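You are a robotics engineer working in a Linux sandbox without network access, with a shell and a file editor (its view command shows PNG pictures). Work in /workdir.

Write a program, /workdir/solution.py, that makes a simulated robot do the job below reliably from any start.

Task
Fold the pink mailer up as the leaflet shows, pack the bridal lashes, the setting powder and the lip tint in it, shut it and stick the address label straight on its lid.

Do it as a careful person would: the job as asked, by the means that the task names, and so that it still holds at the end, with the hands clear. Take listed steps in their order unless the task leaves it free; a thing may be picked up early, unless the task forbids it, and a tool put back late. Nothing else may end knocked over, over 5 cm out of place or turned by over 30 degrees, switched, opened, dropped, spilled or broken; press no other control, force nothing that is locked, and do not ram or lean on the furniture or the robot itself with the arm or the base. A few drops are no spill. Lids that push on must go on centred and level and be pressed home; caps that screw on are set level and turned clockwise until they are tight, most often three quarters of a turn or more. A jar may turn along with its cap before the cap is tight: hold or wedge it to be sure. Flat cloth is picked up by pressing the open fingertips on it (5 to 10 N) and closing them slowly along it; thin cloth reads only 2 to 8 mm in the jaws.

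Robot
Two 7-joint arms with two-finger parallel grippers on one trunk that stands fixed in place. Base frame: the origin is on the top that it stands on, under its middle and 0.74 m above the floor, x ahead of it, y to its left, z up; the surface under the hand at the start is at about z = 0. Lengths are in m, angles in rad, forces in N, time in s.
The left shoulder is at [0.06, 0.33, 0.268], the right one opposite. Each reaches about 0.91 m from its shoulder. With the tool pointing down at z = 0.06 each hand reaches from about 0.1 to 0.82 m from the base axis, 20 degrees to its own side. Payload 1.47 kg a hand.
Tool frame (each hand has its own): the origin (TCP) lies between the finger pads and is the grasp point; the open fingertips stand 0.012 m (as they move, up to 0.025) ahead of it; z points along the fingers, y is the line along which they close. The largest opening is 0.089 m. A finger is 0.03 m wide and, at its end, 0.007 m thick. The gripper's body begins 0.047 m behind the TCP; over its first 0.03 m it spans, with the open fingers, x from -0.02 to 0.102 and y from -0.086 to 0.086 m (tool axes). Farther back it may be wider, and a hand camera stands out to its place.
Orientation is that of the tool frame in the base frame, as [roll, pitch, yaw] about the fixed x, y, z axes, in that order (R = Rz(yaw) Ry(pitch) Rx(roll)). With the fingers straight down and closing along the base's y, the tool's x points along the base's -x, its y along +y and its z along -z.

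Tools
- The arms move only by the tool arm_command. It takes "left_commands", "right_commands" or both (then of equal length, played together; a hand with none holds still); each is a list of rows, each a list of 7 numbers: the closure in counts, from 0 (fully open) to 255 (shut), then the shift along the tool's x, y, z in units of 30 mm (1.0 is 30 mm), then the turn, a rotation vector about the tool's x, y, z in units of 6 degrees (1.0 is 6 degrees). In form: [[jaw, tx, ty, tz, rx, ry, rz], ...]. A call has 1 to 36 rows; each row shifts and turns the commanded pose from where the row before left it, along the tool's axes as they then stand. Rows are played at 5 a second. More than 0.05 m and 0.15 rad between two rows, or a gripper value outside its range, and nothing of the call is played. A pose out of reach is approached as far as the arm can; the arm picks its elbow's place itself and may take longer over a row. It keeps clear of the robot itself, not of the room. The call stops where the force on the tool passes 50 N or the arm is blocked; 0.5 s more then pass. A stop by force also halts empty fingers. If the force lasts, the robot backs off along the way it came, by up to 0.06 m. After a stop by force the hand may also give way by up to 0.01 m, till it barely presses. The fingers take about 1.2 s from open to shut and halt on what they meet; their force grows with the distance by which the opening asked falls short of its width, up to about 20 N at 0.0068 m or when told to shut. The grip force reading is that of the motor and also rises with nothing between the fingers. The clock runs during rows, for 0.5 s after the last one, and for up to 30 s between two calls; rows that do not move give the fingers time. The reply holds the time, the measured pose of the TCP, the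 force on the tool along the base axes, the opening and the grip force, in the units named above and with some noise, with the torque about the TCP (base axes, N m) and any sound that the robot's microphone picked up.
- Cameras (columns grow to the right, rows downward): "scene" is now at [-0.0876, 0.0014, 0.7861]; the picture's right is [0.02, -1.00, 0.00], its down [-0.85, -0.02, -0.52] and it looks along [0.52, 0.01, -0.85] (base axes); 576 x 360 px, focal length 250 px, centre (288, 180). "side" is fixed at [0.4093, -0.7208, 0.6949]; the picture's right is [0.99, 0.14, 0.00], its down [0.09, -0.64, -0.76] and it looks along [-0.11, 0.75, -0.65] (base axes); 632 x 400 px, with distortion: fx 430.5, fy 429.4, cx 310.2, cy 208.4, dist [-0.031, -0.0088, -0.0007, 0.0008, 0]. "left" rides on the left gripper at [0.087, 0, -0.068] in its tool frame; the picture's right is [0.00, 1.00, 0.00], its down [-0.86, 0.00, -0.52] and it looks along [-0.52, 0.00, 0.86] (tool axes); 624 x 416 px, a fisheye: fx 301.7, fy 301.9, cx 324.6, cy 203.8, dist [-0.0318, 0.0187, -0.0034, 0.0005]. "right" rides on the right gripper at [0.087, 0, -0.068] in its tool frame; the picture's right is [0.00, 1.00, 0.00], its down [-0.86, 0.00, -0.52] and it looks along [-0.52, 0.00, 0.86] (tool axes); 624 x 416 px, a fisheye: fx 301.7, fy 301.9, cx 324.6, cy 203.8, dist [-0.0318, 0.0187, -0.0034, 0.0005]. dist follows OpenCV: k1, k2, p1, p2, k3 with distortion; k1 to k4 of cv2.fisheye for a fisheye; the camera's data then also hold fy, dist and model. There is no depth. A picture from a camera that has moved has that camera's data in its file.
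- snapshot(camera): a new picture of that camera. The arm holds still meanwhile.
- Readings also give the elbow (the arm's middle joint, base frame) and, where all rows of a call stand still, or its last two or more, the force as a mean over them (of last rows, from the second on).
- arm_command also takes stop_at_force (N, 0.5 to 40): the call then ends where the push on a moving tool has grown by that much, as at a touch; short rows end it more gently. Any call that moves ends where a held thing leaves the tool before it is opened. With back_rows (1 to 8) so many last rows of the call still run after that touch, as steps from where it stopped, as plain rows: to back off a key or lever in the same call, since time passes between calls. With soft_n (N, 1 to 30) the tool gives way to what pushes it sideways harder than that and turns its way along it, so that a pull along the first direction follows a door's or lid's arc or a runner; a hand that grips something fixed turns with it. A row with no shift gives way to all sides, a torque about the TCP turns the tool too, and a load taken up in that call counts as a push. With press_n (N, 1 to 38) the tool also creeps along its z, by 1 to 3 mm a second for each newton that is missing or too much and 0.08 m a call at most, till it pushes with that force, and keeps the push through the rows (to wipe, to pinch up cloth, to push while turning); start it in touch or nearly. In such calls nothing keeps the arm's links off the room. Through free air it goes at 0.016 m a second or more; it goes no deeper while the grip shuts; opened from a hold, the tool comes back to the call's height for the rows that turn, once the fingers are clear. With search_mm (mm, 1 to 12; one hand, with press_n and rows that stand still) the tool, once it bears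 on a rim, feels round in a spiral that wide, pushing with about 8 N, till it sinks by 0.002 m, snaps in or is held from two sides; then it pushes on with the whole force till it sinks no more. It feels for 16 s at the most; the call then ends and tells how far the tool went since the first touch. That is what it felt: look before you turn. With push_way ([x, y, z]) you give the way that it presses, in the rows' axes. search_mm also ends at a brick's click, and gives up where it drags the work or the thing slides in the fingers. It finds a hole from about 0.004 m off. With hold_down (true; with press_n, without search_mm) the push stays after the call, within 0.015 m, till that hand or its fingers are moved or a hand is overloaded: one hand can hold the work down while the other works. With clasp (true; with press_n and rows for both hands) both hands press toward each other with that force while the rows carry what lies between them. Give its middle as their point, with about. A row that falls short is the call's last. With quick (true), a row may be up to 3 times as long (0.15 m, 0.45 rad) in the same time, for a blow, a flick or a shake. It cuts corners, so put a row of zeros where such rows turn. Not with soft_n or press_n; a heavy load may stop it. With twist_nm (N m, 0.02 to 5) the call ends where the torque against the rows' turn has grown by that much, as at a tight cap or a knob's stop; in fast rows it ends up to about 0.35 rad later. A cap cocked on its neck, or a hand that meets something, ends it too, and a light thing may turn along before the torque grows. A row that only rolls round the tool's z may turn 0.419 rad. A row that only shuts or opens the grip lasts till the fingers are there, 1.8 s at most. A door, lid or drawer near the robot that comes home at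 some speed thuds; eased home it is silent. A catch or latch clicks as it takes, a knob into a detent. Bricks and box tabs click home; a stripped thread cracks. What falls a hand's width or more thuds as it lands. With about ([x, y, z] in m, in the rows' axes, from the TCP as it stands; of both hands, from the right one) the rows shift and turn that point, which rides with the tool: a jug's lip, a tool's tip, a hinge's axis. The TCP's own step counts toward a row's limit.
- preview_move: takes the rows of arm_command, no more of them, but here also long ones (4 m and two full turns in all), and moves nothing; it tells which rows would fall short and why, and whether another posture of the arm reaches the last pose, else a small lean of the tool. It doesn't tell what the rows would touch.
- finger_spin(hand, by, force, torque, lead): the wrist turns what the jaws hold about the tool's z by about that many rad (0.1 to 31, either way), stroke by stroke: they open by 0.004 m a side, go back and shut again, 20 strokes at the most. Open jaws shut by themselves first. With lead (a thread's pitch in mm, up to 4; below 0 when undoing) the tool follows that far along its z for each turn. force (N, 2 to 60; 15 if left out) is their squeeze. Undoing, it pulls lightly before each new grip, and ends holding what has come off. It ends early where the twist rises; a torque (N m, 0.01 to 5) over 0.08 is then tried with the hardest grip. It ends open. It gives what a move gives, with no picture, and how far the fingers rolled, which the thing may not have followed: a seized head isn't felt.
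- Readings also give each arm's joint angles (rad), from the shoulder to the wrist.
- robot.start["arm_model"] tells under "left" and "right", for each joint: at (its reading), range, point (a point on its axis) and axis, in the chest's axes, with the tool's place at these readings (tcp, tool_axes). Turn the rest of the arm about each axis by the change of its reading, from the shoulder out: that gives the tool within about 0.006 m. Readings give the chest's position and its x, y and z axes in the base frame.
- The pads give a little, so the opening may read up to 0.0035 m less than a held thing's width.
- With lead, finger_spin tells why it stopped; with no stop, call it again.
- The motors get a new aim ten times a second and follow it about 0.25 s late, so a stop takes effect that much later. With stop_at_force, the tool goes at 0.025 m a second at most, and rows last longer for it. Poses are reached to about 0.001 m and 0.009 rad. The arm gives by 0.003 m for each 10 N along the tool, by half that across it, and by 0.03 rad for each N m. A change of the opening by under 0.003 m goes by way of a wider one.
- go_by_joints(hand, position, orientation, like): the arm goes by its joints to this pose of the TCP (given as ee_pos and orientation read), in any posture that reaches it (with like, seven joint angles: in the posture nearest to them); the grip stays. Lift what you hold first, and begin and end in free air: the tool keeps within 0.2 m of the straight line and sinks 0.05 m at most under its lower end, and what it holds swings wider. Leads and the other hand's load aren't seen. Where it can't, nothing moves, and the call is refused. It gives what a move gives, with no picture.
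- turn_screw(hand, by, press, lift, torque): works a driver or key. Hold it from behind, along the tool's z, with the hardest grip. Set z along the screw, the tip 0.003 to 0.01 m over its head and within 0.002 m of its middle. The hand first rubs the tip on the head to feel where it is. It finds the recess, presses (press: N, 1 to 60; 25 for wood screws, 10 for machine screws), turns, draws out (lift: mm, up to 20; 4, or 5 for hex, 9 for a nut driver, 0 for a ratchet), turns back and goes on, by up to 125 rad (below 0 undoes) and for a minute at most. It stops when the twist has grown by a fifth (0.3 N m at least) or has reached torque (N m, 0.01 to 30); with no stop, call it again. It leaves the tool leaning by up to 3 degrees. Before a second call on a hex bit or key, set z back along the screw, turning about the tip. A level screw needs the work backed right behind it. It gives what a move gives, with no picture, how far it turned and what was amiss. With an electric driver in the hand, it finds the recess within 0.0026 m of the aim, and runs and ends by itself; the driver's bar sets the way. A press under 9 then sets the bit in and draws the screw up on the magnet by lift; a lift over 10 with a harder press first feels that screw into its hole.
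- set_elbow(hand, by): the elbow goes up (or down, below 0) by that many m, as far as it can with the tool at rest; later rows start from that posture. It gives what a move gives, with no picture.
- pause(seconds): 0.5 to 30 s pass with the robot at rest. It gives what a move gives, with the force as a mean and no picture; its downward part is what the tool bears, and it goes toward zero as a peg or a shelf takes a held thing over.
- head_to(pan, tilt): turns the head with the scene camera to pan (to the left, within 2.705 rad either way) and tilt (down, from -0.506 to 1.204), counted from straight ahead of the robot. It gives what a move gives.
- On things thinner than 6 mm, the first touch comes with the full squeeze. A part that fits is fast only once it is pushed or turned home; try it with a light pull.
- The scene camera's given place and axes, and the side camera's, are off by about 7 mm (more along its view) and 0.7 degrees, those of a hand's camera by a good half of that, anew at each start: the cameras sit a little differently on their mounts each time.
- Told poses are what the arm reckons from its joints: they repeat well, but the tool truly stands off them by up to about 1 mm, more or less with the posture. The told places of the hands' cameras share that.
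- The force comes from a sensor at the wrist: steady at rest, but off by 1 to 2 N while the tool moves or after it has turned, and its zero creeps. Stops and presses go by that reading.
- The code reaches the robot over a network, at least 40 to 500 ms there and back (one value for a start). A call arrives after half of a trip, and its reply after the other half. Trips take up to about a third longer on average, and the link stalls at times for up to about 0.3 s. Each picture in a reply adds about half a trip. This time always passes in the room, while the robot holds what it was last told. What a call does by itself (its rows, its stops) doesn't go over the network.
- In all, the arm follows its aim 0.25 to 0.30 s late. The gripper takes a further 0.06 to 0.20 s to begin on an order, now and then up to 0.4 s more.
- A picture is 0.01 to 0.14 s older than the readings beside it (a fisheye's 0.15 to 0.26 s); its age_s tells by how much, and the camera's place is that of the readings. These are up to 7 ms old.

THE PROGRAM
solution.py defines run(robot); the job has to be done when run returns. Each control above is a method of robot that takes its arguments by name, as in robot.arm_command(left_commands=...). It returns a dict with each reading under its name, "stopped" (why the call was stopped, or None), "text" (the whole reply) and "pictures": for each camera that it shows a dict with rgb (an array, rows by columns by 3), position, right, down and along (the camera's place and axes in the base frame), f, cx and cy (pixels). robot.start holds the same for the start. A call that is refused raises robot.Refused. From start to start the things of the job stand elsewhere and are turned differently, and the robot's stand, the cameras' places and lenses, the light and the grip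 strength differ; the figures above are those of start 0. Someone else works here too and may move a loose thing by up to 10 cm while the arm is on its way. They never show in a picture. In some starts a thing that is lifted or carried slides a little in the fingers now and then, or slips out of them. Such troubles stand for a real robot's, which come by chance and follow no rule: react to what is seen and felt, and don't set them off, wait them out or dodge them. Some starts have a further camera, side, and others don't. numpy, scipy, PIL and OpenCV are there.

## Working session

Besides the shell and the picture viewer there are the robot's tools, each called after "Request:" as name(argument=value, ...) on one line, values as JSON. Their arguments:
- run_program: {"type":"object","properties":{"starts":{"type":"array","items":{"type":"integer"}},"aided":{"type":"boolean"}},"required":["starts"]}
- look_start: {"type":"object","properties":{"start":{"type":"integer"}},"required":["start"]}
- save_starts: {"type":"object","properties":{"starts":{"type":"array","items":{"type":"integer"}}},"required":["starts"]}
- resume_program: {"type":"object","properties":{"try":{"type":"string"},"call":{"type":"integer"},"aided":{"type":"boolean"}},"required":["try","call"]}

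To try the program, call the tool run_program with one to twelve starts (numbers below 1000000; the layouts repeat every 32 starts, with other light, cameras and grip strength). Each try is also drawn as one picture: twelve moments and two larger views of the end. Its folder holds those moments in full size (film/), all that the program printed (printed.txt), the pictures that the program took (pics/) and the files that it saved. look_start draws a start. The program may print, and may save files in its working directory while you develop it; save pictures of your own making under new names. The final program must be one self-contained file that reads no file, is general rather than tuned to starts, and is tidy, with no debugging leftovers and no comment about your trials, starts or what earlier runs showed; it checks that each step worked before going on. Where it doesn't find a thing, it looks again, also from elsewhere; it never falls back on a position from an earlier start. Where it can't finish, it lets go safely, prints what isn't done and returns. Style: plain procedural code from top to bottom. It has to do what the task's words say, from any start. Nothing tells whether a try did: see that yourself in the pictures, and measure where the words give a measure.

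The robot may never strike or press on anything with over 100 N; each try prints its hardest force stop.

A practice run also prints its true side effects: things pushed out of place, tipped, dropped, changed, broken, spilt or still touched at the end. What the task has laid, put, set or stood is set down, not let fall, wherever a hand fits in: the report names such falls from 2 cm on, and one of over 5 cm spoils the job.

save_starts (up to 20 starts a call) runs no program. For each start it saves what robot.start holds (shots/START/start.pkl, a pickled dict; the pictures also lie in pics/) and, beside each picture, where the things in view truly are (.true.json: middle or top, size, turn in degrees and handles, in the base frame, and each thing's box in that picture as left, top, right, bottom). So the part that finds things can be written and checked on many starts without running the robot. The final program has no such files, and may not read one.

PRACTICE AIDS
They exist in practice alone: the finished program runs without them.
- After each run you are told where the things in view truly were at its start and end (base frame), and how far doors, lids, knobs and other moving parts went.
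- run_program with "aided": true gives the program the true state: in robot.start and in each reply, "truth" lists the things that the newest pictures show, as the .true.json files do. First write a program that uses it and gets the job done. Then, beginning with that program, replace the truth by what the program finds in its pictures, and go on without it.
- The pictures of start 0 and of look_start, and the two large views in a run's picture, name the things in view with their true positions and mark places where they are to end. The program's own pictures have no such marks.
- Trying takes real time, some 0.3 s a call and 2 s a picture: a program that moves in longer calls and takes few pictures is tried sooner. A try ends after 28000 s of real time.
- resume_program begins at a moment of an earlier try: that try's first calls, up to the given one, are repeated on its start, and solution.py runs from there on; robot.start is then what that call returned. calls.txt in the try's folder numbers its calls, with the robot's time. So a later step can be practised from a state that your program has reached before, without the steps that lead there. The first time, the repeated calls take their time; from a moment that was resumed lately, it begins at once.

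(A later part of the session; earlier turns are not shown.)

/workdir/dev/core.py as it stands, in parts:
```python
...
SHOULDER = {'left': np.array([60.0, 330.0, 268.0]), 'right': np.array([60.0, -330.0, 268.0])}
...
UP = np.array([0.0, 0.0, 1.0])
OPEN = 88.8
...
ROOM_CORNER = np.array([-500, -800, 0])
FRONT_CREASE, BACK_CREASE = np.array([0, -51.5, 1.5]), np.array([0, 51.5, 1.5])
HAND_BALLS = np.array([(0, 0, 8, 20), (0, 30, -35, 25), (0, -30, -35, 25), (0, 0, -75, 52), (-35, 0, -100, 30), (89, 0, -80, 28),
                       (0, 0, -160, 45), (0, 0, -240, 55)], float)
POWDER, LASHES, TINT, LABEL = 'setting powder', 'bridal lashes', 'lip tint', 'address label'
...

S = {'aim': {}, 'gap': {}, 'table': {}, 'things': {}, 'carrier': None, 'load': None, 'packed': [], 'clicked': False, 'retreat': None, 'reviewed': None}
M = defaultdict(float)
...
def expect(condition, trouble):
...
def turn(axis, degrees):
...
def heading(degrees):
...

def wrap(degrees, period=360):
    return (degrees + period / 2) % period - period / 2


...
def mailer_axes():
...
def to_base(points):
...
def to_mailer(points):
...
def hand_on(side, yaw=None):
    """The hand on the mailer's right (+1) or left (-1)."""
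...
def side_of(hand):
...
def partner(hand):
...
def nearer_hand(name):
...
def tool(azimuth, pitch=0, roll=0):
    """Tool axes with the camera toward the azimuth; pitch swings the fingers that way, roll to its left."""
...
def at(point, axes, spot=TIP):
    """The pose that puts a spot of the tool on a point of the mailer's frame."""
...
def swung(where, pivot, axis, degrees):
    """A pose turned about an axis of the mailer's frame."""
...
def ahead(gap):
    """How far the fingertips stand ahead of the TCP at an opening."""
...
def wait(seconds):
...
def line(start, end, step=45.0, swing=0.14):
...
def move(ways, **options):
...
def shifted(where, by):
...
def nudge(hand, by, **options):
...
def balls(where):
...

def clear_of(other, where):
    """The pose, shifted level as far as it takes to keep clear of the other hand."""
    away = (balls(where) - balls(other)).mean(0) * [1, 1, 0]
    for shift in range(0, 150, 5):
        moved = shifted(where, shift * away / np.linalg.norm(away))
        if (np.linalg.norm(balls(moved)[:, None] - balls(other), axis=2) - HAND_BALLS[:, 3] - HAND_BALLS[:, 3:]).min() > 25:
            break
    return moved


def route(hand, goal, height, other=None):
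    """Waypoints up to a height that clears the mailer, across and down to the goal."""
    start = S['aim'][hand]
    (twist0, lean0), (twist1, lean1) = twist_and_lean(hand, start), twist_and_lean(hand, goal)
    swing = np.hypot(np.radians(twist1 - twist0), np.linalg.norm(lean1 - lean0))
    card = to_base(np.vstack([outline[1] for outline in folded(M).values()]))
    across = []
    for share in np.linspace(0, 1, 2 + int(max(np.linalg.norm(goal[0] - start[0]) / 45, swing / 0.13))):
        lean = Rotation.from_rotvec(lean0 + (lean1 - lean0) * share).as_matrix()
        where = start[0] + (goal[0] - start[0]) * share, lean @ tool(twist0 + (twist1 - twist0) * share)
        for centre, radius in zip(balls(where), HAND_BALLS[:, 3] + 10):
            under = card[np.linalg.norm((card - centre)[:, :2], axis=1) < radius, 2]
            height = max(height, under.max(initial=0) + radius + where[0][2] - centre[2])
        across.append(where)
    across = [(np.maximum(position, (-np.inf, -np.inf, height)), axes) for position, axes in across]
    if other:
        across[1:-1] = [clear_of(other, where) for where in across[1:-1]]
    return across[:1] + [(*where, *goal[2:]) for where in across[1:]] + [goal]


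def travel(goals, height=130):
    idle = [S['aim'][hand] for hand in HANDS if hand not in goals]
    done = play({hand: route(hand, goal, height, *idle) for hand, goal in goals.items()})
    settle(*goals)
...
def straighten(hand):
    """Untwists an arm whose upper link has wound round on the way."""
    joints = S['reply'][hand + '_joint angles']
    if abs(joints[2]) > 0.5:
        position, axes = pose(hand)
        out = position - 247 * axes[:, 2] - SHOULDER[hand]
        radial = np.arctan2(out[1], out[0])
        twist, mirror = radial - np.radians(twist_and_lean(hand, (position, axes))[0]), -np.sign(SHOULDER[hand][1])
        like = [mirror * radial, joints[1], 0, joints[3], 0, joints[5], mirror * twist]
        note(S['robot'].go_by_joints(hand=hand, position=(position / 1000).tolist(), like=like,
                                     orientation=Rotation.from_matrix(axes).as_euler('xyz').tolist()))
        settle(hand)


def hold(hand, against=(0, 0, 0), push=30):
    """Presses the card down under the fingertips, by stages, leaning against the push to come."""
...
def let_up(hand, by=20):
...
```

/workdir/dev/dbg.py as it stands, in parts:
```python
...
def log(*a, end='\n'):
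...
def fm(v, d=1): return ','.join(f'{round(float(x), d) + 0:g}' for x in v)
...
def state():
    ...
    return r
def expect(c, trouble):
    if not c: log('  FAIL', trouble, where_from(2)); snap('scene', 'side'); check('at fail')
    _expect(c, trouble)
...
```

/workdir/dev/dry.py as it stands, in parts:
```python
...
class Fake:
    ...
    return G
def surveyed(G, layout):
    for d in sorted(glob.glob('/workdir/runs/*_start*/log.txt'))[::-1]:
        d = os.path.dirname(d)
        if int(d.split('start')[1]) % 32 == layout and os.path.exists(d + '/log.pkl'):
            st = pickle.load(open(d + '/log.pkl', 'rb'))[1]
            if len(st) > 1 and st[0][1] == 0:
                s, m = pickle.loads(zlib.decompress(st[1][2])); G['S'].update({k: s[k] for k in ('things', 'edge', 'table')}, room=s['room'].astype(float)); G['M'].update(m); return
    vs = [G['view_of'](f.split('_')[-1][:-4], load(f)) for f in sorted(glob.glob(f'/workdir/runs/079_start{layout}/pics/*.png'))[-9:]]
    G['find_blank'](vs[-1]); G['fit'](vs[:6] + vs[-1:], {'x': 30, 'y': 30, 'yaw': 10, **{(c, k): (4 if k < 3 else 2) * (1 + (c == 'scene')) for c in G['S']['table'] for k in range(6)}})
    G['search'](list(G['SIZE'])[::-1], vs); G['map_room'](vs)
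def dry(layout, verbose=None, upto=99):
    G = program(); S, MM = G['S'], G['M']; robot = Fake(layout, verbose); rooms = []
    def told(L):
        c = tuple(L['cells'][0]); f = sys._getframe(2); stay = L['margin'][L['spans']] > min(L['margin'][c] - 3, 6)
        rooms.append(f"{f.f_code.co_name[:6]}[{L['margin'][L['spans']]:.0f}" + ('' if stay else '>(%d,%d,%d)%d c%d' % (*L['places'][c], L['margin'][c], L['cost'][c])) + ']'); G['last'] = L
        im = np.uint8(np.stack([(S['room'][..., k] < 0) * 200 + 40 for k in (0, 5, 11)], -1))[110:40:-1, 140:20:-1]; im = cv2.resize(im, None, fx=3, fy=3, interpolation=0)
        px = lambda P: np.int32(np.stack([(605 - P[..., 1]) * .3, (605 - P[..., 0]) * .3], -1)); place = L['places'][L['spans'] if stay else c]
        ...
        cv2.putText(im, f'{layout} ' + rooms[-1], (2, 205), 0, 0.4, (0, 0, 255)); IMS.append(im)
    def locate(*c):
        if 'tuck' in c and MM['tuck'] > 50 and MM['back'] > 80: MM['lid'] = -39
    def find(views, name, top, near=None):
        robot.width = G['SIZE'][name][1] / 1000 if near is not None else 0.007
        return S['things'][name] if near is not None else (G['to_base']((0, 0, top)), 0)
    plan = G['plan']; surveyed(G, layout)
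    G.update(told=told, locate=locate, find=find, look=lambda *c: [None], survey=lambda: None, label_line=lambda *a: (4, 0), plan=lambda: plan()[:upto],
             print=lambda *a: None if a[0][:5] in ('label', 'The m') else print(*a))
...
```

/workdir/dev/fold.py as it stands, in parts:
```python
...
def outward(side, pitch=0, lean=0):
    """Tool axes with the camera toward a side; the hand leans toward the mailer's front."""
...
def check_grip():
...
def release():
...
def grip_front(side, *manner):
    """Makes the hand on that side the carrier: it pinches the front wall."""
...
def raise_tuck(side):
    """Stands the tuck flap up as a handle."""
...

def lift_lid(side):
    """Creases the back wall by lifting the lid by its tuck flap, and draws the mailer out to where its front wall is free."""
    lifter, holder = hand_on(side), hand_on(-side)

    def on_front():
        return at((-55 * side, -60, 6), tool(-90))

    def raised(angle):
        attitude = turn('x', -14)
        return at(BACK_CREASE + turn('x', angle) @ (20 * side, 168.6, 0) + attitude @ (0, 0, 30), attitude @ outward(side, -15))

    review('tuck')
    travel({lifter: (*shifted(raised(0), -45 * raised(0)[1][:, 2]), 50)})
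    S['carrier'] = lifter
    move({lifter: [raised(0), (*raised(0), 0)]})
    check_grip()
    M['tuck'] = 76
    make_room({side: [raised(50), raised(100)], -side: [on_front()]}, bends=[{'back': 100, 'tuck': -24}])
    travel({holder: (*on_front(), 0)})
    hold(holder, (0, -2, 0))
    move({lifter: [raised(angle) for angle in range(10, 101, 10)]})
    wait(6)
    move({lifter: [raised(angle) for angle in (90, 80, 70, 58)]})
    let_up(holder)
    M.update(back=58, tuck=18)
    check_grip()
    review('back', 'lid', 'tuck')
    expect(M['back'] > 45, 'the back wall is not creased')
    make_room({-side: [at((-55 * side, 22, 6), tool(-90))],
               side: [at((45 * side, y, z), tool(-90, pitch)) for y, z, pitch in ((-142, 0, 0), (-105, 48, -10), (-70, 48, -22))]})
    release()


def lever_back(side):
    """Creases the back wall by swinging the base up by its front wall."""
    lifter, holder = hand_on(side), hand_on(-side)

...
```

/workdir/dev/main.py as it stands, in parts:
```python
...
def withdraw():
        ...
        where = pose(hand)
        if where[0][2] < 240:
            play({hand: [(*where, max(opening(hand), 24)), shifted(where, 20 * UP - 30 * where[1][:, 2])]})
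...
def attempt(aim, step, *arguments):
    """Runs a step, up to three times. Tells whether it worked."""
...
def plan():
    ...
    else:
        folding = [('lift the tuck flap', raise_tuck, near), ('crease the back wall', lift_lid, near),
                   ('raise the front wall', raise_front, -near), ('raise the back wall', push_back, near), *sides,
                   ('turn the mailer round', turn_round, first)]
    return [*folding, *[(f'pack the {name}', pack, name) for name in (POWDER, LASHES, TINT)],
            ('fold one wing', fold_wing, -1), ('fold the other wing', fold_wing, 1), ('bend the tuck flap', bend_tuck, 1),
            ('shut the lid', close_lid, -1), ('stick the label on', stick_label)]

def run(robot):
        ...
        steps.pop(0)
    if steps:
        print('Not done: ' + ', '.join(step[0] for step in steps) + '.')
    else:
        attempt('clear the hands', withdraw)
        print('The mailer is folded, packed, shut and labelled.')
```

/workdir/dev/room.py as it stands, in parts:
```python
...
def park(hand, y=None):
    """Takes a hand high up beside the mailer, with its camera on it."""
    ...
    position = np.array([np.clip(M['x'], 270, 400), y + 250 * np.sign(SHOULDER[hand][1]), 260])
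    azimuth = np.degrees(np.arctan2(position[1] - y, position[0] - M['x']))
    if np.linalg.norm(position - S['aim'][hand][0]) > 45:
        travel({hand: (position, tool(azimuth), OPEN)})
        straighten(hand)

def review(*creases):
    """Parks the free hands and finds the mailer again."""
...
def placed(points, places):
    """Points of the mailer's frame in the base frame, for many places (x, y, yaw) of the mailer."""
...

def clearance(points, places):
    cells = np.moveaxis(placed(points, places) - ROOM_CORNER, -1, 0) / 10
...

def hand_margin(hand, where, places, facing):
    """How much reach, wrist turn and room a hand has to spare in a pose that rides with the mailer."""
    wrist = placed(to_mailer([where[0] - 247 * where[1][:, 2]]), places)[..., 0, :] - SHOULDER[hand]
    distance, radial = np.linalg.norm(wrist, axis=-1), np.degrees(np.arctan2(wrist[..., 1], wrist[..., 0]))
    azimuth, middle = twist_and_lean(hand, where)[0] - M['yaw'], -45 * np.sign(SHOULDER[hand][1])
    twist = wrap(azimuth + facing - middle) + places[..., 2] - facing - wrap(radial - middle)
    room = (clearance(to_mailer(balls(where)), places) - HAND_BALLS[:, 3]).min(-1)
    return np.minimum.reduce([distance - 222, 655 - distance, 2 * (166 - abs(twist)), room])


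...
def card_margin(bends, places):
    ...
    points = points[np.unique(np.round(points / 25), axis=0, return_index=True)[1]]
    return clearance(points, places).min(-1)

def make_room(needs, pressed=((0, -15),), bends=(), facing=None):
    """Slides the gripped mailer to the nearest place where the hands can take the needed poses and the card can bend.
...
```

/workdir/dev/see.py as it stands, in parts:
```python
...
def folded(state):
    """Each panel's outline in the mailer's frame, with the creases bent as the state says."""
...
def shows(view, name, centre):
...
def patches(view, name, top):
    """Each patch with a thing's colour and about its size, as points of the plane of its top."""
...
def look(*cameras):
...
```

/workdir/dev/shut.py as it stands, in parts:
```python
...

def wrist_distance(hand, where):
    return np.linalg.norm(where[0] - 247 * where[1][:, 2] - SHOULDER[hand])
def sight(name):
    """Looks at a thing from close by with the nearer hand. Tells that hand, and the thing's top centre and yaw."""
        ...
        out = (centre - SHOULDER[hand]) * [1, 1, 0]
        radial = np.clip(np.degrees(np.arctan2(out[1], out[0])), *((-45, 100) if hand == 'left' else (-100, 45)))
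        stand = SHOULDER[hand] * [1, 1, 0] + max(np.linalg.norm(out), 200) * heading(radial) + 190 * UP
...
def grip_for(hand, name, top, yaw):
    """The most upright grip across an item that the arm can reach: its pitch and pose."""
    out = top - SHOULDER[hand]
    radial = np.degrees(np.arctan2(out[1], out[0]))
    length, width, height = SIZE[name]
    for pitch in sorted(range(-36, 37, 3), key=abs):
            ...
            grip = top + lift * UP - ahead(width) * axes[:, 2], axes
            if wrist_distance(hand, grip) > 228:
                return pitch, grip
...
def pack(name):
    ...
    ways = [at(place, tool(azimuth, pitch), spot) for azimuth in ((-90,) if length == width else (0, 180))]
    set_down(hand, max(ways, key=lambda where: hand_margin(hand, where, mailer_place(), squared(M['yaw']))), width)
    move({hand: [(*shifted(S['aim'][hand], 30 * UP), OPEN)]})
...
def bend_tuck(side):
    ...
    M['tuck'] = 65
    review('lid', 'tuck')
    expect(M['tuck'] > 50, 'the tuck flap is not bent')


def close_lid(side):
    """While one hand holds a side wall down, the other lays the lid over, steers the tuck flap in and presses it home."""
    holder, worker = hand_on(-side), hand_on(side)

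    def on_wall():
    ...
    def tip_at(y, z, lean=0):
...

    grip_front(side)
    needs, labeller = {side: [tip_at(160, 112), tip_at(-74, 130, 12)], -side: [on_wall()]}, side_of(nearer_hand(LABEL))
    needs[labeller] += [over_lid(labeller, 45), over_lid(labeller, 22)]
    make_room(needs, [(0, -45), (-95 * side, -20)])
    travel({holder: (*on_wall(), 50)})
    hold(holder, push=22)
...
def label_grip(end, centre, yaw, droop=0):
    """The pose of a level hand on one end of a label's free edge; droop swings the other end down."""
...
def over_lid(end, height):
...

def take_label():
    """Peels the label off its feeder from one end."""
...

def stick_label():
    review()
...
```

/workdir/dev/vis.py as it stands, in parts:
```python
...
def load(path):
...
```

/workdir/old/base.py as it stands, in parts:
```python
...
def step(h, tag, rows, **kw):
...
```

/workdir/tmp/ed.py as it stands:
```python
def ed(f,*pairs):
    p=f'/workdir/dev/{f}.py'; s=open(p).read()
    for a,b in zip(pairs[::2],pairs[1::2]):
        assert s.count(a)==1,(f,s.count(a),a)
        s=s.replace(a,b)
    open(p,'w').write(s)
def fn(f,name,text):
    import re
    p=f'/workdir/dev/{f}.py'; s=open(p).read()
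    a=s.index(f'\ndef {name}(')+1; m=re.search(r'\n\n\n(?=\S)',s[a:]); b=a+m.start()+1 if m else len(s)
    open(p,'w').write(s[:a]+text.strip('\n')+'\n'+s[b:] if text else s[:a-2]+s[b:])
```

View /workdir/tmp/o.png

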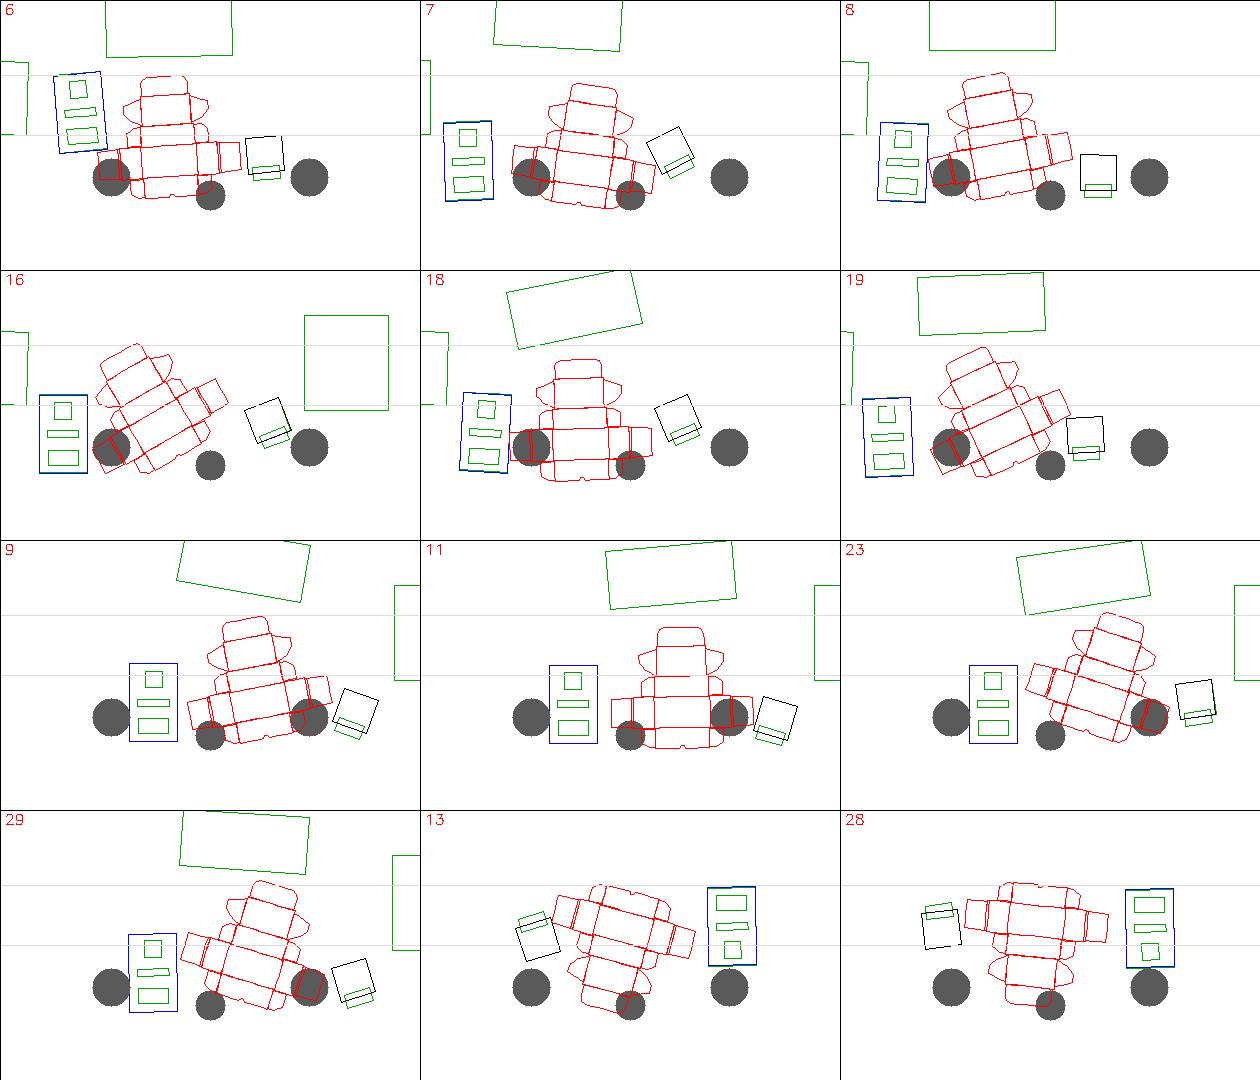

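```bash
cd /workdir && cat > tmp/e.py <<'EOF'
exec(open('tmp/ed.py').read())
ed('core', "S = {'aim': {}, 'gap': {}, 'table': {}, 'things': {}, 'carrier': None, 'load': None, 'packed': [], 'clicked': False, 'retreat': None, 'reviewed': None}",
"""S = {'aim': {}, 'gap': {}, 'table': {}, 'things': {}, 'room': np.full((1, 1, 1), 99.0), 'packed': [], 'clicked': False,
     'carrier': None, 'load': None, 'labeller': None, 'retreat': None, 'reviewed': None}""",
"def wrap(degrees", '''def bearing(vector):
    return np.degrees(np.arctan2(vector[..., 1], vector[..., 0]))


def wrap(degrees''',
"""        out = position - 247 * axes[:, 2] - SHOULDER[hand]
        radial = np.arctan2(out[1], out[0])
""", """        radial = np.radians(bearing(wrist((position, axes)) - SHOULDER[hand]))
""")
fn('core', 'twist_and_lean', '''
def wrist(where):
    return where[0] - 247 * where[1][:, 2]


def twist_and_lean(hand, where):
    """Splits an attitude into a turn about the vertical, within the wrist's range, and a lean."""
    along = where[1][:, 2]
    axis = np.cross(-UP, along)
    lean = axis / (np.linalg.norm(axis) + 1e-12) * np.arccos(np.clip(-along[2], -1, 1))
    ways = [where[0] - SHOULDER[hand], wrist(where) - SHOULDER[hand], Rotation.from_rotvec(-lean).apply(where[1][:, 0])]
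    return np.unwrap(bearing(np.array(ways)), period=360)[-1], lean
''')
ed('core', "def clear_of(", '''def clearance(points):
    return ndimage.map_coordinates(S['room'], np.moveaxis(points - ROOM_CORNER, -1, 0) / 10, order=1, mode='nearest')


def spare_reach(hand, wrists):
    distance = np.linalg.norm(wrists - SHOULDER[hand], axis=-1)
    return np.minimum(distance - 222, 655 - distance)


def spare(hand, where):
    return min(spare_reach(hand, wrist(where)), *clearance(balls(where)) - HAND_BALLS[:, 3])


def clear_of(''')
fn('core', 'route', '''
def route(hand, goal, height, other=None):
    """Waypoints up to a height that clears the mailer, across round the arm's own base, and down to the goal."""
    start, foot = S['aim'][hand], SHOULDER[hand] * [1, 1, 0]
    ends = [np.hstack([where[0] - foot, bearing(where[0] - foot), *twist_and_lean(hand, where)]) for where in (start, goal)]
    change, nearest = ends[1] - ends[0], min(225, *(np.hypot(*end[:2]) for end in ends))
    count = max(np.linalg.norm(change[:3]) / 42, abs(change[3]) / 10, np.linalg.norm([np.radians(change[4]), *change[5:]]) / 0.13)
    card = to_base(np.vstack([outline[1] for outline in folded(M).values()]))
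    across = []
    for x, y, z, way, twist, *lean in np.linspace(*ends, 2 + int(count)):
        where = foot + max(np.hypot(x, y), nearest) * heading(way) + z * UP, Rotation.from_rotvec(lean).as_matrix() @ tool(twist)
        for centre, radius in zip(balls(where), HAND_BALLS[:, 3] + 10):
            under = card[np.linalg.norm((card - centre)[:, :2], axis=1) < radius, 2]
            height = max(height, under.max(initial=0) + radius + z - centre[2])
        across.append(where)
    across = [(np.maximum(position, (-np.inf, -np.inf, height)), axes) for position, axes in across]
    enough = min(15, spare(hand, across[0]), spare(hand, across[-1]))
    for k, where in enumerate(across[1:-1], 1):
        choices = [shifted(where, by * heading(bearing(where[0] - foot))) for by in sorted(range(-120, 81, 10), key=abs)]
        where = max(choices, key=lambda choice: min(spare(hand, choice), enough))
        across[k] = clear_of(other, where) if other else where
    return across[:1] + [(*where, *goal[2:]) for where in across[1:]] + [goal]
''')
fn('room', 'clearance', '')
fn('room', 'hand_margin', '''
def hand_margin(hand, where, places, facing):
    """How much reach, wrist turn and room a hand has to spare in a pose that rides with the mailer."""
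    wrists = placed(to_mailer([wrist(where)]), places)[..., 0, :]
    azimuth, middle = twist_and_lean(hand, where)[0] - M['yaw'], -45 * np.sign(SHOULDER[hand][1])
    twist = wrap(azimuth + facing - middle) + places[..., 2] - facing - wrap(bearing(wrists - SHOULDER[hand]) - middle)
    room = (clearance(placed(to_mailer(balls(where)), places)) - HAND_BALLS[:, 3]).min(-1)
    return np.minimum.reduce([spare_reach(hand, wrists), 2 * (166 - abs(twist)), room])
''')
ed('room', "    return clearance(points, places).min(-1)", "    return clearance(placed(points, places)).min(-1)",
"""    azimuth = np.degrees(np.arctan2(position[1] - y, position[0] - M['x']))
""", "", "tool(azimuth), OPEN)})\n        straighten", "tool(bearing(position - (M['x'], y, 0))), OPEN)})\n        straighten")
fn('fold', 'lift_lid', '''
def lift_lid(side):
    """Draws the blank out by its tuck flap to where its front wall is free, and creases the back wall by lifting the lid."""
    lifter, holder = hand_on(side), hand_on(-side)

    def on_front():
        return at((-55 * side, -60, 6), tool(-90))

    def raised(angle):
        attitude = turn('x', -14)
        return at(BACK_CREASE + turn('x', angle) @ (20 * side, 168.6, 0) + attitude @ (0, 0, 30), attitude @ outward(side, -15))

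    review('back', 'tuck')
    if M['back'] > 22:
        return
    if M['tuck'] < 50:
        raise_tuck(side)
    travel({lifter: (*shifted(raised(0), -45 * raised(0)[1][:, 2]), 50)})
    S['carrier'] = lifter
    move({lifter: [raised(0), (*raised(0), 0)]})
    check_grip()
    M.update(tuck=76, back=0)
    at_front = [at((45 * side, y, z), tool(-90, pitch)) for y, z, pitch in ((-142, 0, 0), (-105, 48, -10), (-70, 48, -22))]
    make_room({side: [raised(50), raised(100), *at_front], -side: [on_front(), at((-55 * side, 22, 6), tool(-90))]},
              bends=[{'back': 100, 'tuck': -24, 'front': 30}])
    travel({holder: (*on_front(), 0)})
    hold(holder, (0, -2, 0))
    move({lifter: [raised(angle) for angle in range(10, 101, 10)]})
    wait(6)
    move({lifter: [raised(angle) for angle in (90, 80, 70, 58, 50)]})
    release()
    let_up(holder)
    M.update(back=47, tuck=10)
    review('back', 'lid', 'tuck')
    expect(M['back'] > 22, 'the back wall is not creased')
''')
fn('shut', 'wrist_distance', '')
s = open('dev/shut.py').read()
print(repr(s[:120]))
EOF
python3 tmp/e.py; head -8 dev/shut.py; python3 -c "import numpy; print(numpy.__version__)"; grep -n "label" runs/07[0-8]*/printed.txt | tail -12 | cut -c1-220
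```

```text
'\n\n# ---------------------------------------------------------------- packing\n\ndef sight(name):\n    """Looks at a thing f'


# ---------------------------------------------------------------- packing

def sight(name):
    """Looks at a thing from close by with the nearer hand. Tells that hand, and the thing's top centre and yaw."""
    for swing in (0, 40, -40):
        hand, centre = nearer_hand(name), S['things'][name][0]
2.3.5
runs/071_start0/printed.txt:1:1.4,0.5,-0.1 23.8 0.1 [] | 1.5,3.1,-10.5 25.7 3.4 [] | 1.5,4.2,-10.8 25.7 3.7 [] | 1.7,2.3,-9.8 21.5 4.0 [] | 1.9,-0.7,-1.7 1.3 15.5 [] | 1.4,3.9,-11.1 0.7 16.1 [] | 2.3,2.5,-10.8 0.3 15.8 [
runs/073_start0/printed.txt:1:0.9,-0.1,0.8 19.5 0.0 [] | 1,0.1,0.6 0.3 15.5 [] | 0.5,4.8,0.7 0.3 15.8 [] | 2.2,9,0.7 0.3 15.5 [] | 3.4,12.2,0.7 0.3 15.8 [] | 3.1,7.7,0.6 0.3 15.6 [] | 2.1,8.7,0.9 0.3 16.0 [] | 1.8,5.2,-1
runs/074_start0/printed.txt:2:1.2,0,0.8 20.1 0.1 [] | 1.1,0.2,0.7 0.3 15.4 [] | 1.3,2.4,-5.8 0.7 16.2 [] | 0.8,0,0.7 0.3 15.4 [] | 0.9,-0.1,0.8 0.3 15.9 [] | 0.7,0,0.9 0.3 15.5 [] | 0.8,0.1,0.7 0.3 15.4 [] | {'name': 'ad
runs/075_start0/printed.txt:10:{'name': 'address label', 'centre': [0.31, 0.031, 0.106], 'size': [0.089, 0.044, 0.0], 'yaw': 100.0, 'tilt': 18, 'foot_top_z': [0.093, 0.119]}
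runs/075_start0/printed.txt:11:{'name': 'address label', 'centre': [0.313, 0.031, 0.082], 'size': [0.089, 0.044, 0.0], 'yaw': 101.0, 'tilt': 18, 'foot_top_z': [0.069, 0.094]}
runs/075_start0/printed.txt:14:-1.3,-3,8.7 6.3 0.0 [-33, -2, 83] | -3,-3.9,6.7 6.3 0.1 [-33, -2, 83] | -2.6,-3.8,5.8 6.3 0.1 [-33, -2, 83] | -1.9,-2.8,4.3 6.9 0.0 [-32, -2, 83] | -0.2,-2.1,1.7 7.6 0.0 [-32, -2, 83] | {'n
runs/075_start0/printed.txt:15:-1.7,0,3.7 20.1 0.0 [-32, -2, 83] | -0,0.5,0.8 20.1 0.1 [-32, -2, 83] | -0.7,-0.2,2.6 20.1 0.3 [-32, -2, 83] | {'name': 'address label', 'centre': [0.3, 0.082, 0.056], 'size': [0.089, 0.044
runs/076_start0/printed.txt:1:-1,-0.5,0.7 0.3 15.2 [] | -0.1,2.4,0.8 0.3 15.4 [] | -1.8,0.5,0.5 0.3 15.7 [] | 1.6,0,1.1 0.3 15.8 [] | 1.7,0.3,1.9 0.3 15.5 [] | -0,0.3,3.2 0.3 15.5 [] | -0.1,0.7,2.9 0.3 15.2 [] | 0.8,0.4,
runs/078_start0/printed.txt:10:{'name': 'address label', 'centre': [0.309, 0.029, 0.107], 'size': [0.089, 0.044, 0.0], 'yaw': 102.0, 'tilt': 18, 'foot_top_z': [0.094, 0.119]}
runs/078_start0/printed.txt:11:{'name': 'address label', 'centre': [0.308, 0.03, 0.084], 'size': [0.089, 0.044, 0.0], 'yaw': 102.0, 'tilt': 18, 'foot_top_z': [0.071, 0.097]}
runs/078_start0/printed.txt:14:0.3,-1.3,1.2 7.9 0.0 [92, 88, 91] | 0.2,-1,1.1 7.9 0.0 [92, 88, 91] | 0.1,-0.7,1.4 7.9 0.1 [92, 88, 91] | 0.3,-0.8,1.2 7.9 0.1 [92, 88, 91] | 0.3,-0.8,1.3 7.9 0.0 [92, 88, 91] | {'name': 'a
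runs/078_start0/printed.txt:15:-3,-0.2,6.1 20.1 0.0 [92, 88, 91] | -2.7,-0.2,5.8 20.1 0.2 [92, 88, 91] | -2.6,0.1,6.1 20.1 0.5 [92, 88, 91] | {'name': 'address label', 'centre': [0.298, 0.092, 0.07], 'size': [0.089, 0.04
```

```bash
cd /workdir && cat > tmp/e.py <<'EOF'
exec(open('tmp/ed.py').read())
ed('shut', "radial = np.clip(np.degrees(np.arctan2(out[1], out[0])), *((-45, 100) if hand == 'left' else (-100, 45)))",
"radial = np.clip(bearing(out), *((-55, 100) if hand == 'left' else (-100, 55)))",
"""    out = top - SHOULDER[hand]
    radial = np.degrees(np.arctan2(out[1], out[0]))
""", """    radial = bearing(top - SHOULDER[hand])
""", "if wrist_distance(hand, grip) > 228:", "if spare_reach(hand, wrist(grip)) > 6:",
"""    grip_front(side)
    needs, labeller = {side: [tip_at(160, 112), tip_at(-74, 130, 12)], -side: [on_wall()]}, side_of(nearer_hand(LABEL))
    needs[labeller] += [over_lid(labeller, 45), over_lid(labeller, 22)]
    make_room(needs, [(0, -45), (-95 * side, -20)])
""", """    review('lid', 'tuck')
    if M['lid'] < 0:
        grip_front(side)
        needs, end = {side: [tip_at(160, 112), tip_at(-74, 130, 12)], -side: [on_wall()]}, side_of(nearer_hand(LABEL))
        needs[end] += [over_lid(end, 45), over_lid(end, 22)]
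        make_room(needs, [(0, -45), (-95 * side, -20)])
""")
fn('shut', 'take_label', '''
def on_label(side, x, z, gap=20):
    """The pose of the hand on that side with its fingertips on the label's middle line."""
    return (*at((x * side, 4, z), outward(side), (0, 0, ahead(20))), gap)


def take_label():
    """Peels the label off its feeder from one end."""
    hand, centre, yaw = sight(LABEL)
    end, back = side_of(hand), 35 * heading(yaw - 90)
    grip = label_grip(end, centre, yaw)
    travel({hand: (*shifted(grip, back), 20)}, 160)
    move({hand: [grip, (*grip, 0)]})
    way = [label_grip(end, centre + rise * UP, yaw, droop) for rise, droop in ((0.5, 4), (1, 8), (2, 12), (3, 16), (5, 20), (40, 20))]
    move({hand: way}, step=5)
    move({hand: [label_grip(end, centre + back + 70 * UP, yaw)]})
    expect(shows(*look(hand), LABEL, centre + back + 60 * UP), 'it did not come with the fingers')
    S['labeller'] = hand
''')
fn('shut', 'label_line', '''
def label_line(side, height):
    """Looks how far the label over the lid is off the lid's middle line, and by how many degrees it is turned."""
    travel({hand_on(side): on_label(side, 35, 160, OPEN)})
    points = max((to_mailer(points) for points in patches(*look(hand_on(side)), LABEL, height)), default=np.zeros((0, 3)),
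                 key=lambda points: (abs(points[:, :2]) < 45).all(1).sum())
    expect(len(points) > 2000, 'the label is not seen over the lid')
    along = (side * points[:, 0]).max() - side * points[:, 0]
    slope, offset = np.polyfit(*points[(along > 9) & (along < 52), :2].T, 1)
    return offset, np.degrees(np.arctan(slope))
''')
fn('shut', 'stick_label', '''
def lay_label():
    """One hand holds the label straight over the lid, and the other presses its free end on."""
    holder = S['labeller']
    expect(holder, 'it is no longer in the fingers')
    presser, end = partner(holder), side_of(holder)
    travel({holder: over_lid(end, 45)}, 170)
    offset, skew = label_line(-end, 100)
    held = shifted(swung(over_lid(end, 22), (0, offset, 0), 'z', -skew), mailer_axes() @ (0, np.clip(4 - offset, -10, 0), 0))
    move({holder: [shifted(held, 23 * UP), held]}, step=6)
    move({presser: [on_label(-end, 48, 80)]})
    move({presser: [on_label(-end, 48, 70)] * 2}, step=2)
    held, S['labeller'] = shifted(held, 4 * UP), None
    move({holder: [(*held, 8), shifted(held, mailer_axes() @ (25 * end, 0, 0))]}, step=5)
    nudge(holder, mailer_axes() @ (80 * end, -20, 40))
    let_up(presser, 25)


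def press_label():
    side = -side_of(nearer_hand(LABEL))
    travel({hand_on(side): on_label(side, 25, 97)}, 0)
    for x in (25, 0, -28):
        move({hand_on(side): [on_label(side, x, 97), on_label(side, x, 78)]})
        move({hand_on(side): [on_label(side, x, 69)] * 2}, step=3)
        move({hand_on(side): [on_label(side, x, 97)]})
    park(hand_on(-side))
    offset, skew = label_line(side, 72)
    expect(abs(offset) < 20 and abs(skew) < 6, 'it does not lie straight on the lid')
''')
ed('main', "        if where[0][2] < 240:", "        if where[0][2] < 240 and hand != S['labeller']:",
"""        folding = [('lift the tuck flap', raise_tuck, near), ('crease the back wall', lift_lid, near),
                   ('raise the front wall', raise_front, -near), ('raise the back wall', push_back, near), *sides,
                   ('turn the mailer round', turn_round, first)]""",
"""        folding = [('crease the back wall', lift_lid, near), ('raise the front wall', raise_front, -near),
                   ('raise the back wall', push_back, near), *sides, ('turn the mailer round', turn_round, first)]""",
"('stick the label on', stick_label)]", "('take the label', take_label), ('lay the label on', lay_label),\n            ('press the label down', press_label)]",
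"""    if steps:
        print('Not done: ' + ', '.join(step[0] for step in steps) + '.')
    else:
        attempt('clear the hands', withdraw)
        print('The mailer is folded, packed, shut and labelled.')""",
"""    S['labeller'] = None
    attempt('clear the hands', withdraw)
    print('Not done: ' + ', '.join(step[0] for step in steps) + '.' if steps else 'The mailer is folded, packed, shut and labelled.')""")
ed('dbg', "def expect(c, trouble):", """_line = label_line
def label_line(*a):
    r = _line(*a); t = T.get(LABEL)
    log('  line', fm(r), t and (fm([*to_mailer(1000 * np.array(t['centre'])), wrap(t['yaw'] - M['yaw'], 180), t['tilt']]), t['foot_top_z']), state()); return r
def expect(c, trouble):""")
# dry run
s = open('dev/dry.py').read()
a = s.index('def surveyed'); b = s.index('def dry(')
s = s[:a] + '''TR = pickle.load(open('/workdir/tmp/TR.pkl', 'rb'))
def surveyed(G, layout):
    T, S, MM = TR[layout], G['S'], G['M']; m = T['pink mailer']; MM['x'], MM['y'], MM['yaw'] = 1000 * m['centre'][0], 1000 * m['centre'][1], m['yaw']
    for n, top in G['TOP'].items(): S['things'][n] = (np.r_[1000 * np.array(T[n]['centre'][:2]), top], T[n]['yaw'])
    free = np.ones((161, 161), np.float32); px = lambda P: np.int32(np.round((np.array(P)[:, :2] - (-500, -800)) / 10))
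    for n, t in T.items():
        if 'corners' in t: cv2.fillPoly(free, [px(1000 * np.array(t['corners']))], 0)
        elif 'size' in t and 'mailer' not in n and n not in G['SIZE'] and 'tray' not in n:
            sx, sy = 500 * np.array(t['size'][:2]); sy2 = sy + 300 * ('leaf' in n)
            cv2.fillPoly(free, [px(1000 * np.array(t['centre']) + np.array([(sx, sy2, 0), (-sx, sy2, 0), (-sx, -sy, 0), (sx, -sy, 0)]) @ G['turn']('z', t['yaw']).T)], 0)
    if layout == 16: free[79:121, 93:] = 0
    if m['yaw'] > 0: free[:, (500 + (395 if layout in (20, 24) else 435 if layout in (2, 4, 13, 14, 25, 27, 28) else 485)) // 10 + 1:] = 0
    G.update(from_above=lambda *a: 2 * free, silhouette=lambda *a: np.zeros(1)); G['map_room']([{'green': np.zeros(1, bool)}])
''' + s[b:]
s = s.replace("label_line=lambda *a: (4, 0),", "label_line=lambda side, h: G['travel']({G['hand_on'](side): G['on_label'](side, 35, 160, 88)}) or (4, 0), shows=lambda *a: True, hold=lambda *a, **k: None, check_grip=lambda: None,")
s = s.replace("    def locate(*c):\n", "    def locate(*c):\n        robot.width = 0.007\n")
s = s.replace("    plan = G['plan'];", "    expect = G['expect']; G['expect'] = lambda c, t: expect(c or 'lid slipped' in t, t)\n    plan = G['plan'];")
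open('dev/dry.py', 'w').write(s)
EOF
python3 tmp/e.py; python3 dev/mk.py; time python3 dev/dry.py 1 6 9 2>&1 | cut -c1-900
```

```text
1 edge 485 t473 lever_[-23>(361,-43,83)12 c17] push_b[-42>(401,-43,68)19 c9] fold_e[-89>(451,17,78)12 c14] right_[19] roll_s[-15>(441,17,83)14 c2] fold_e[-43>(411,-13,53)13 c14] roll_s[13] fold_w[-114>(421,-13,98)11 c18] fold_w[-109>(451,-83,63)13 c17] bend_t[21] close_[-188>(371,-13,103)14 c21] 
     r.push_b196:jump=37 r.roll_s275:jump=43 r.roll_s279:jump=47 l.lay_la216:j7=192 l.lay_la219:j7=182 l.lay_la223:j7=180 l.lay_la224:j7=192 l.park10:j7=192
    cpu 26
6 edge inf t653 lift_l[-37>(213,125,-61)0 c28] push_b[-58] fold_e[-262>(323,-95,-86)1 c50] right_[-57>(223,35,-81)3 c33] roll_s[-103>(343,-75,-81)12 c28] fold_e[-12>(383,-165,-91)15 c20] roll_s[-84>(363,45,-101)15 c43] turn_r[-570>(323,215,-226)12 c58] fold_w[13] fold_w[-316>(343,235,-276)12 c21] bend_t[-7>(353,235,-281)12 c2] close_[-92>(303,15,-286)-34 c46] 
     l.raise_59:j4=180 l.raise_70:post:1 l.park10:j4=179 l.grip_f38:j4=182 l.grip_f40:j4=186 l.push_b190:j4=185 l.let_go16:j4=180 r.fold_e235:jump=37 r.close_157:j7=175 r.close_158:j7=175 r.close_159:j7=172 r.park10:j7=197
    cpu 35
9 edge inf t657 lift_l[-98>(218,-136,-119)1 c34] push_b[-66] fold_e[-66] right_[-66] roll_s[-66] fold_e[-288>(378,-176,-94)1 c35] roll_s[-84>(378,24,-104)13 c40] turn_r[-555>(368,164,-229)12 c56] fold_w[-19>(368,164,-239)21 c4] fold_w[-342>(428,164,-269)12 c14] bend_t[12] close_[-152>(198,-36,-254)-15 c69] 
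     r.raise_59:j4=181 r.raise_60:j4=178 r.raise_64:j4=179 r.raise_70:j4=179 r.grip_f38:j4=182 r.grip_f40:j4=186 r.push_b190:j4=185 r.let_go16:j4=181 r.grip_f38:j4=188 r.grip_f40:j4=188 r.roll_s275:j4=214,j7=173,jump=60 l.roll_s279:j7=179 r.roll_s279:j4=205 l.roll_s281:j7=190 l.roll_s284:j7=191 l.let_go16:j7=189 l.press_291:j7=187 l.press_292:j7=187 l.press_293:j7=187 l.park10:j7=414 l.park10:j7=440 r.let_go16:j4=189 r.park10:j4=184 r.fold_e235:jump=41 l.pick_u58:post:6 l.close_151:j4=179 r.lay_la216:j4=185 l.press_232:j7=172 l.press_233:j7=174 l.press_234:j7=170 l.press_232:j7=178 l.press_233:j7=179 l.press_234:j7=175 l.<lambd115:j7=175
    cpu 30
real	1m32.516s
user	1m15.360s
sys	0m17.187s
```

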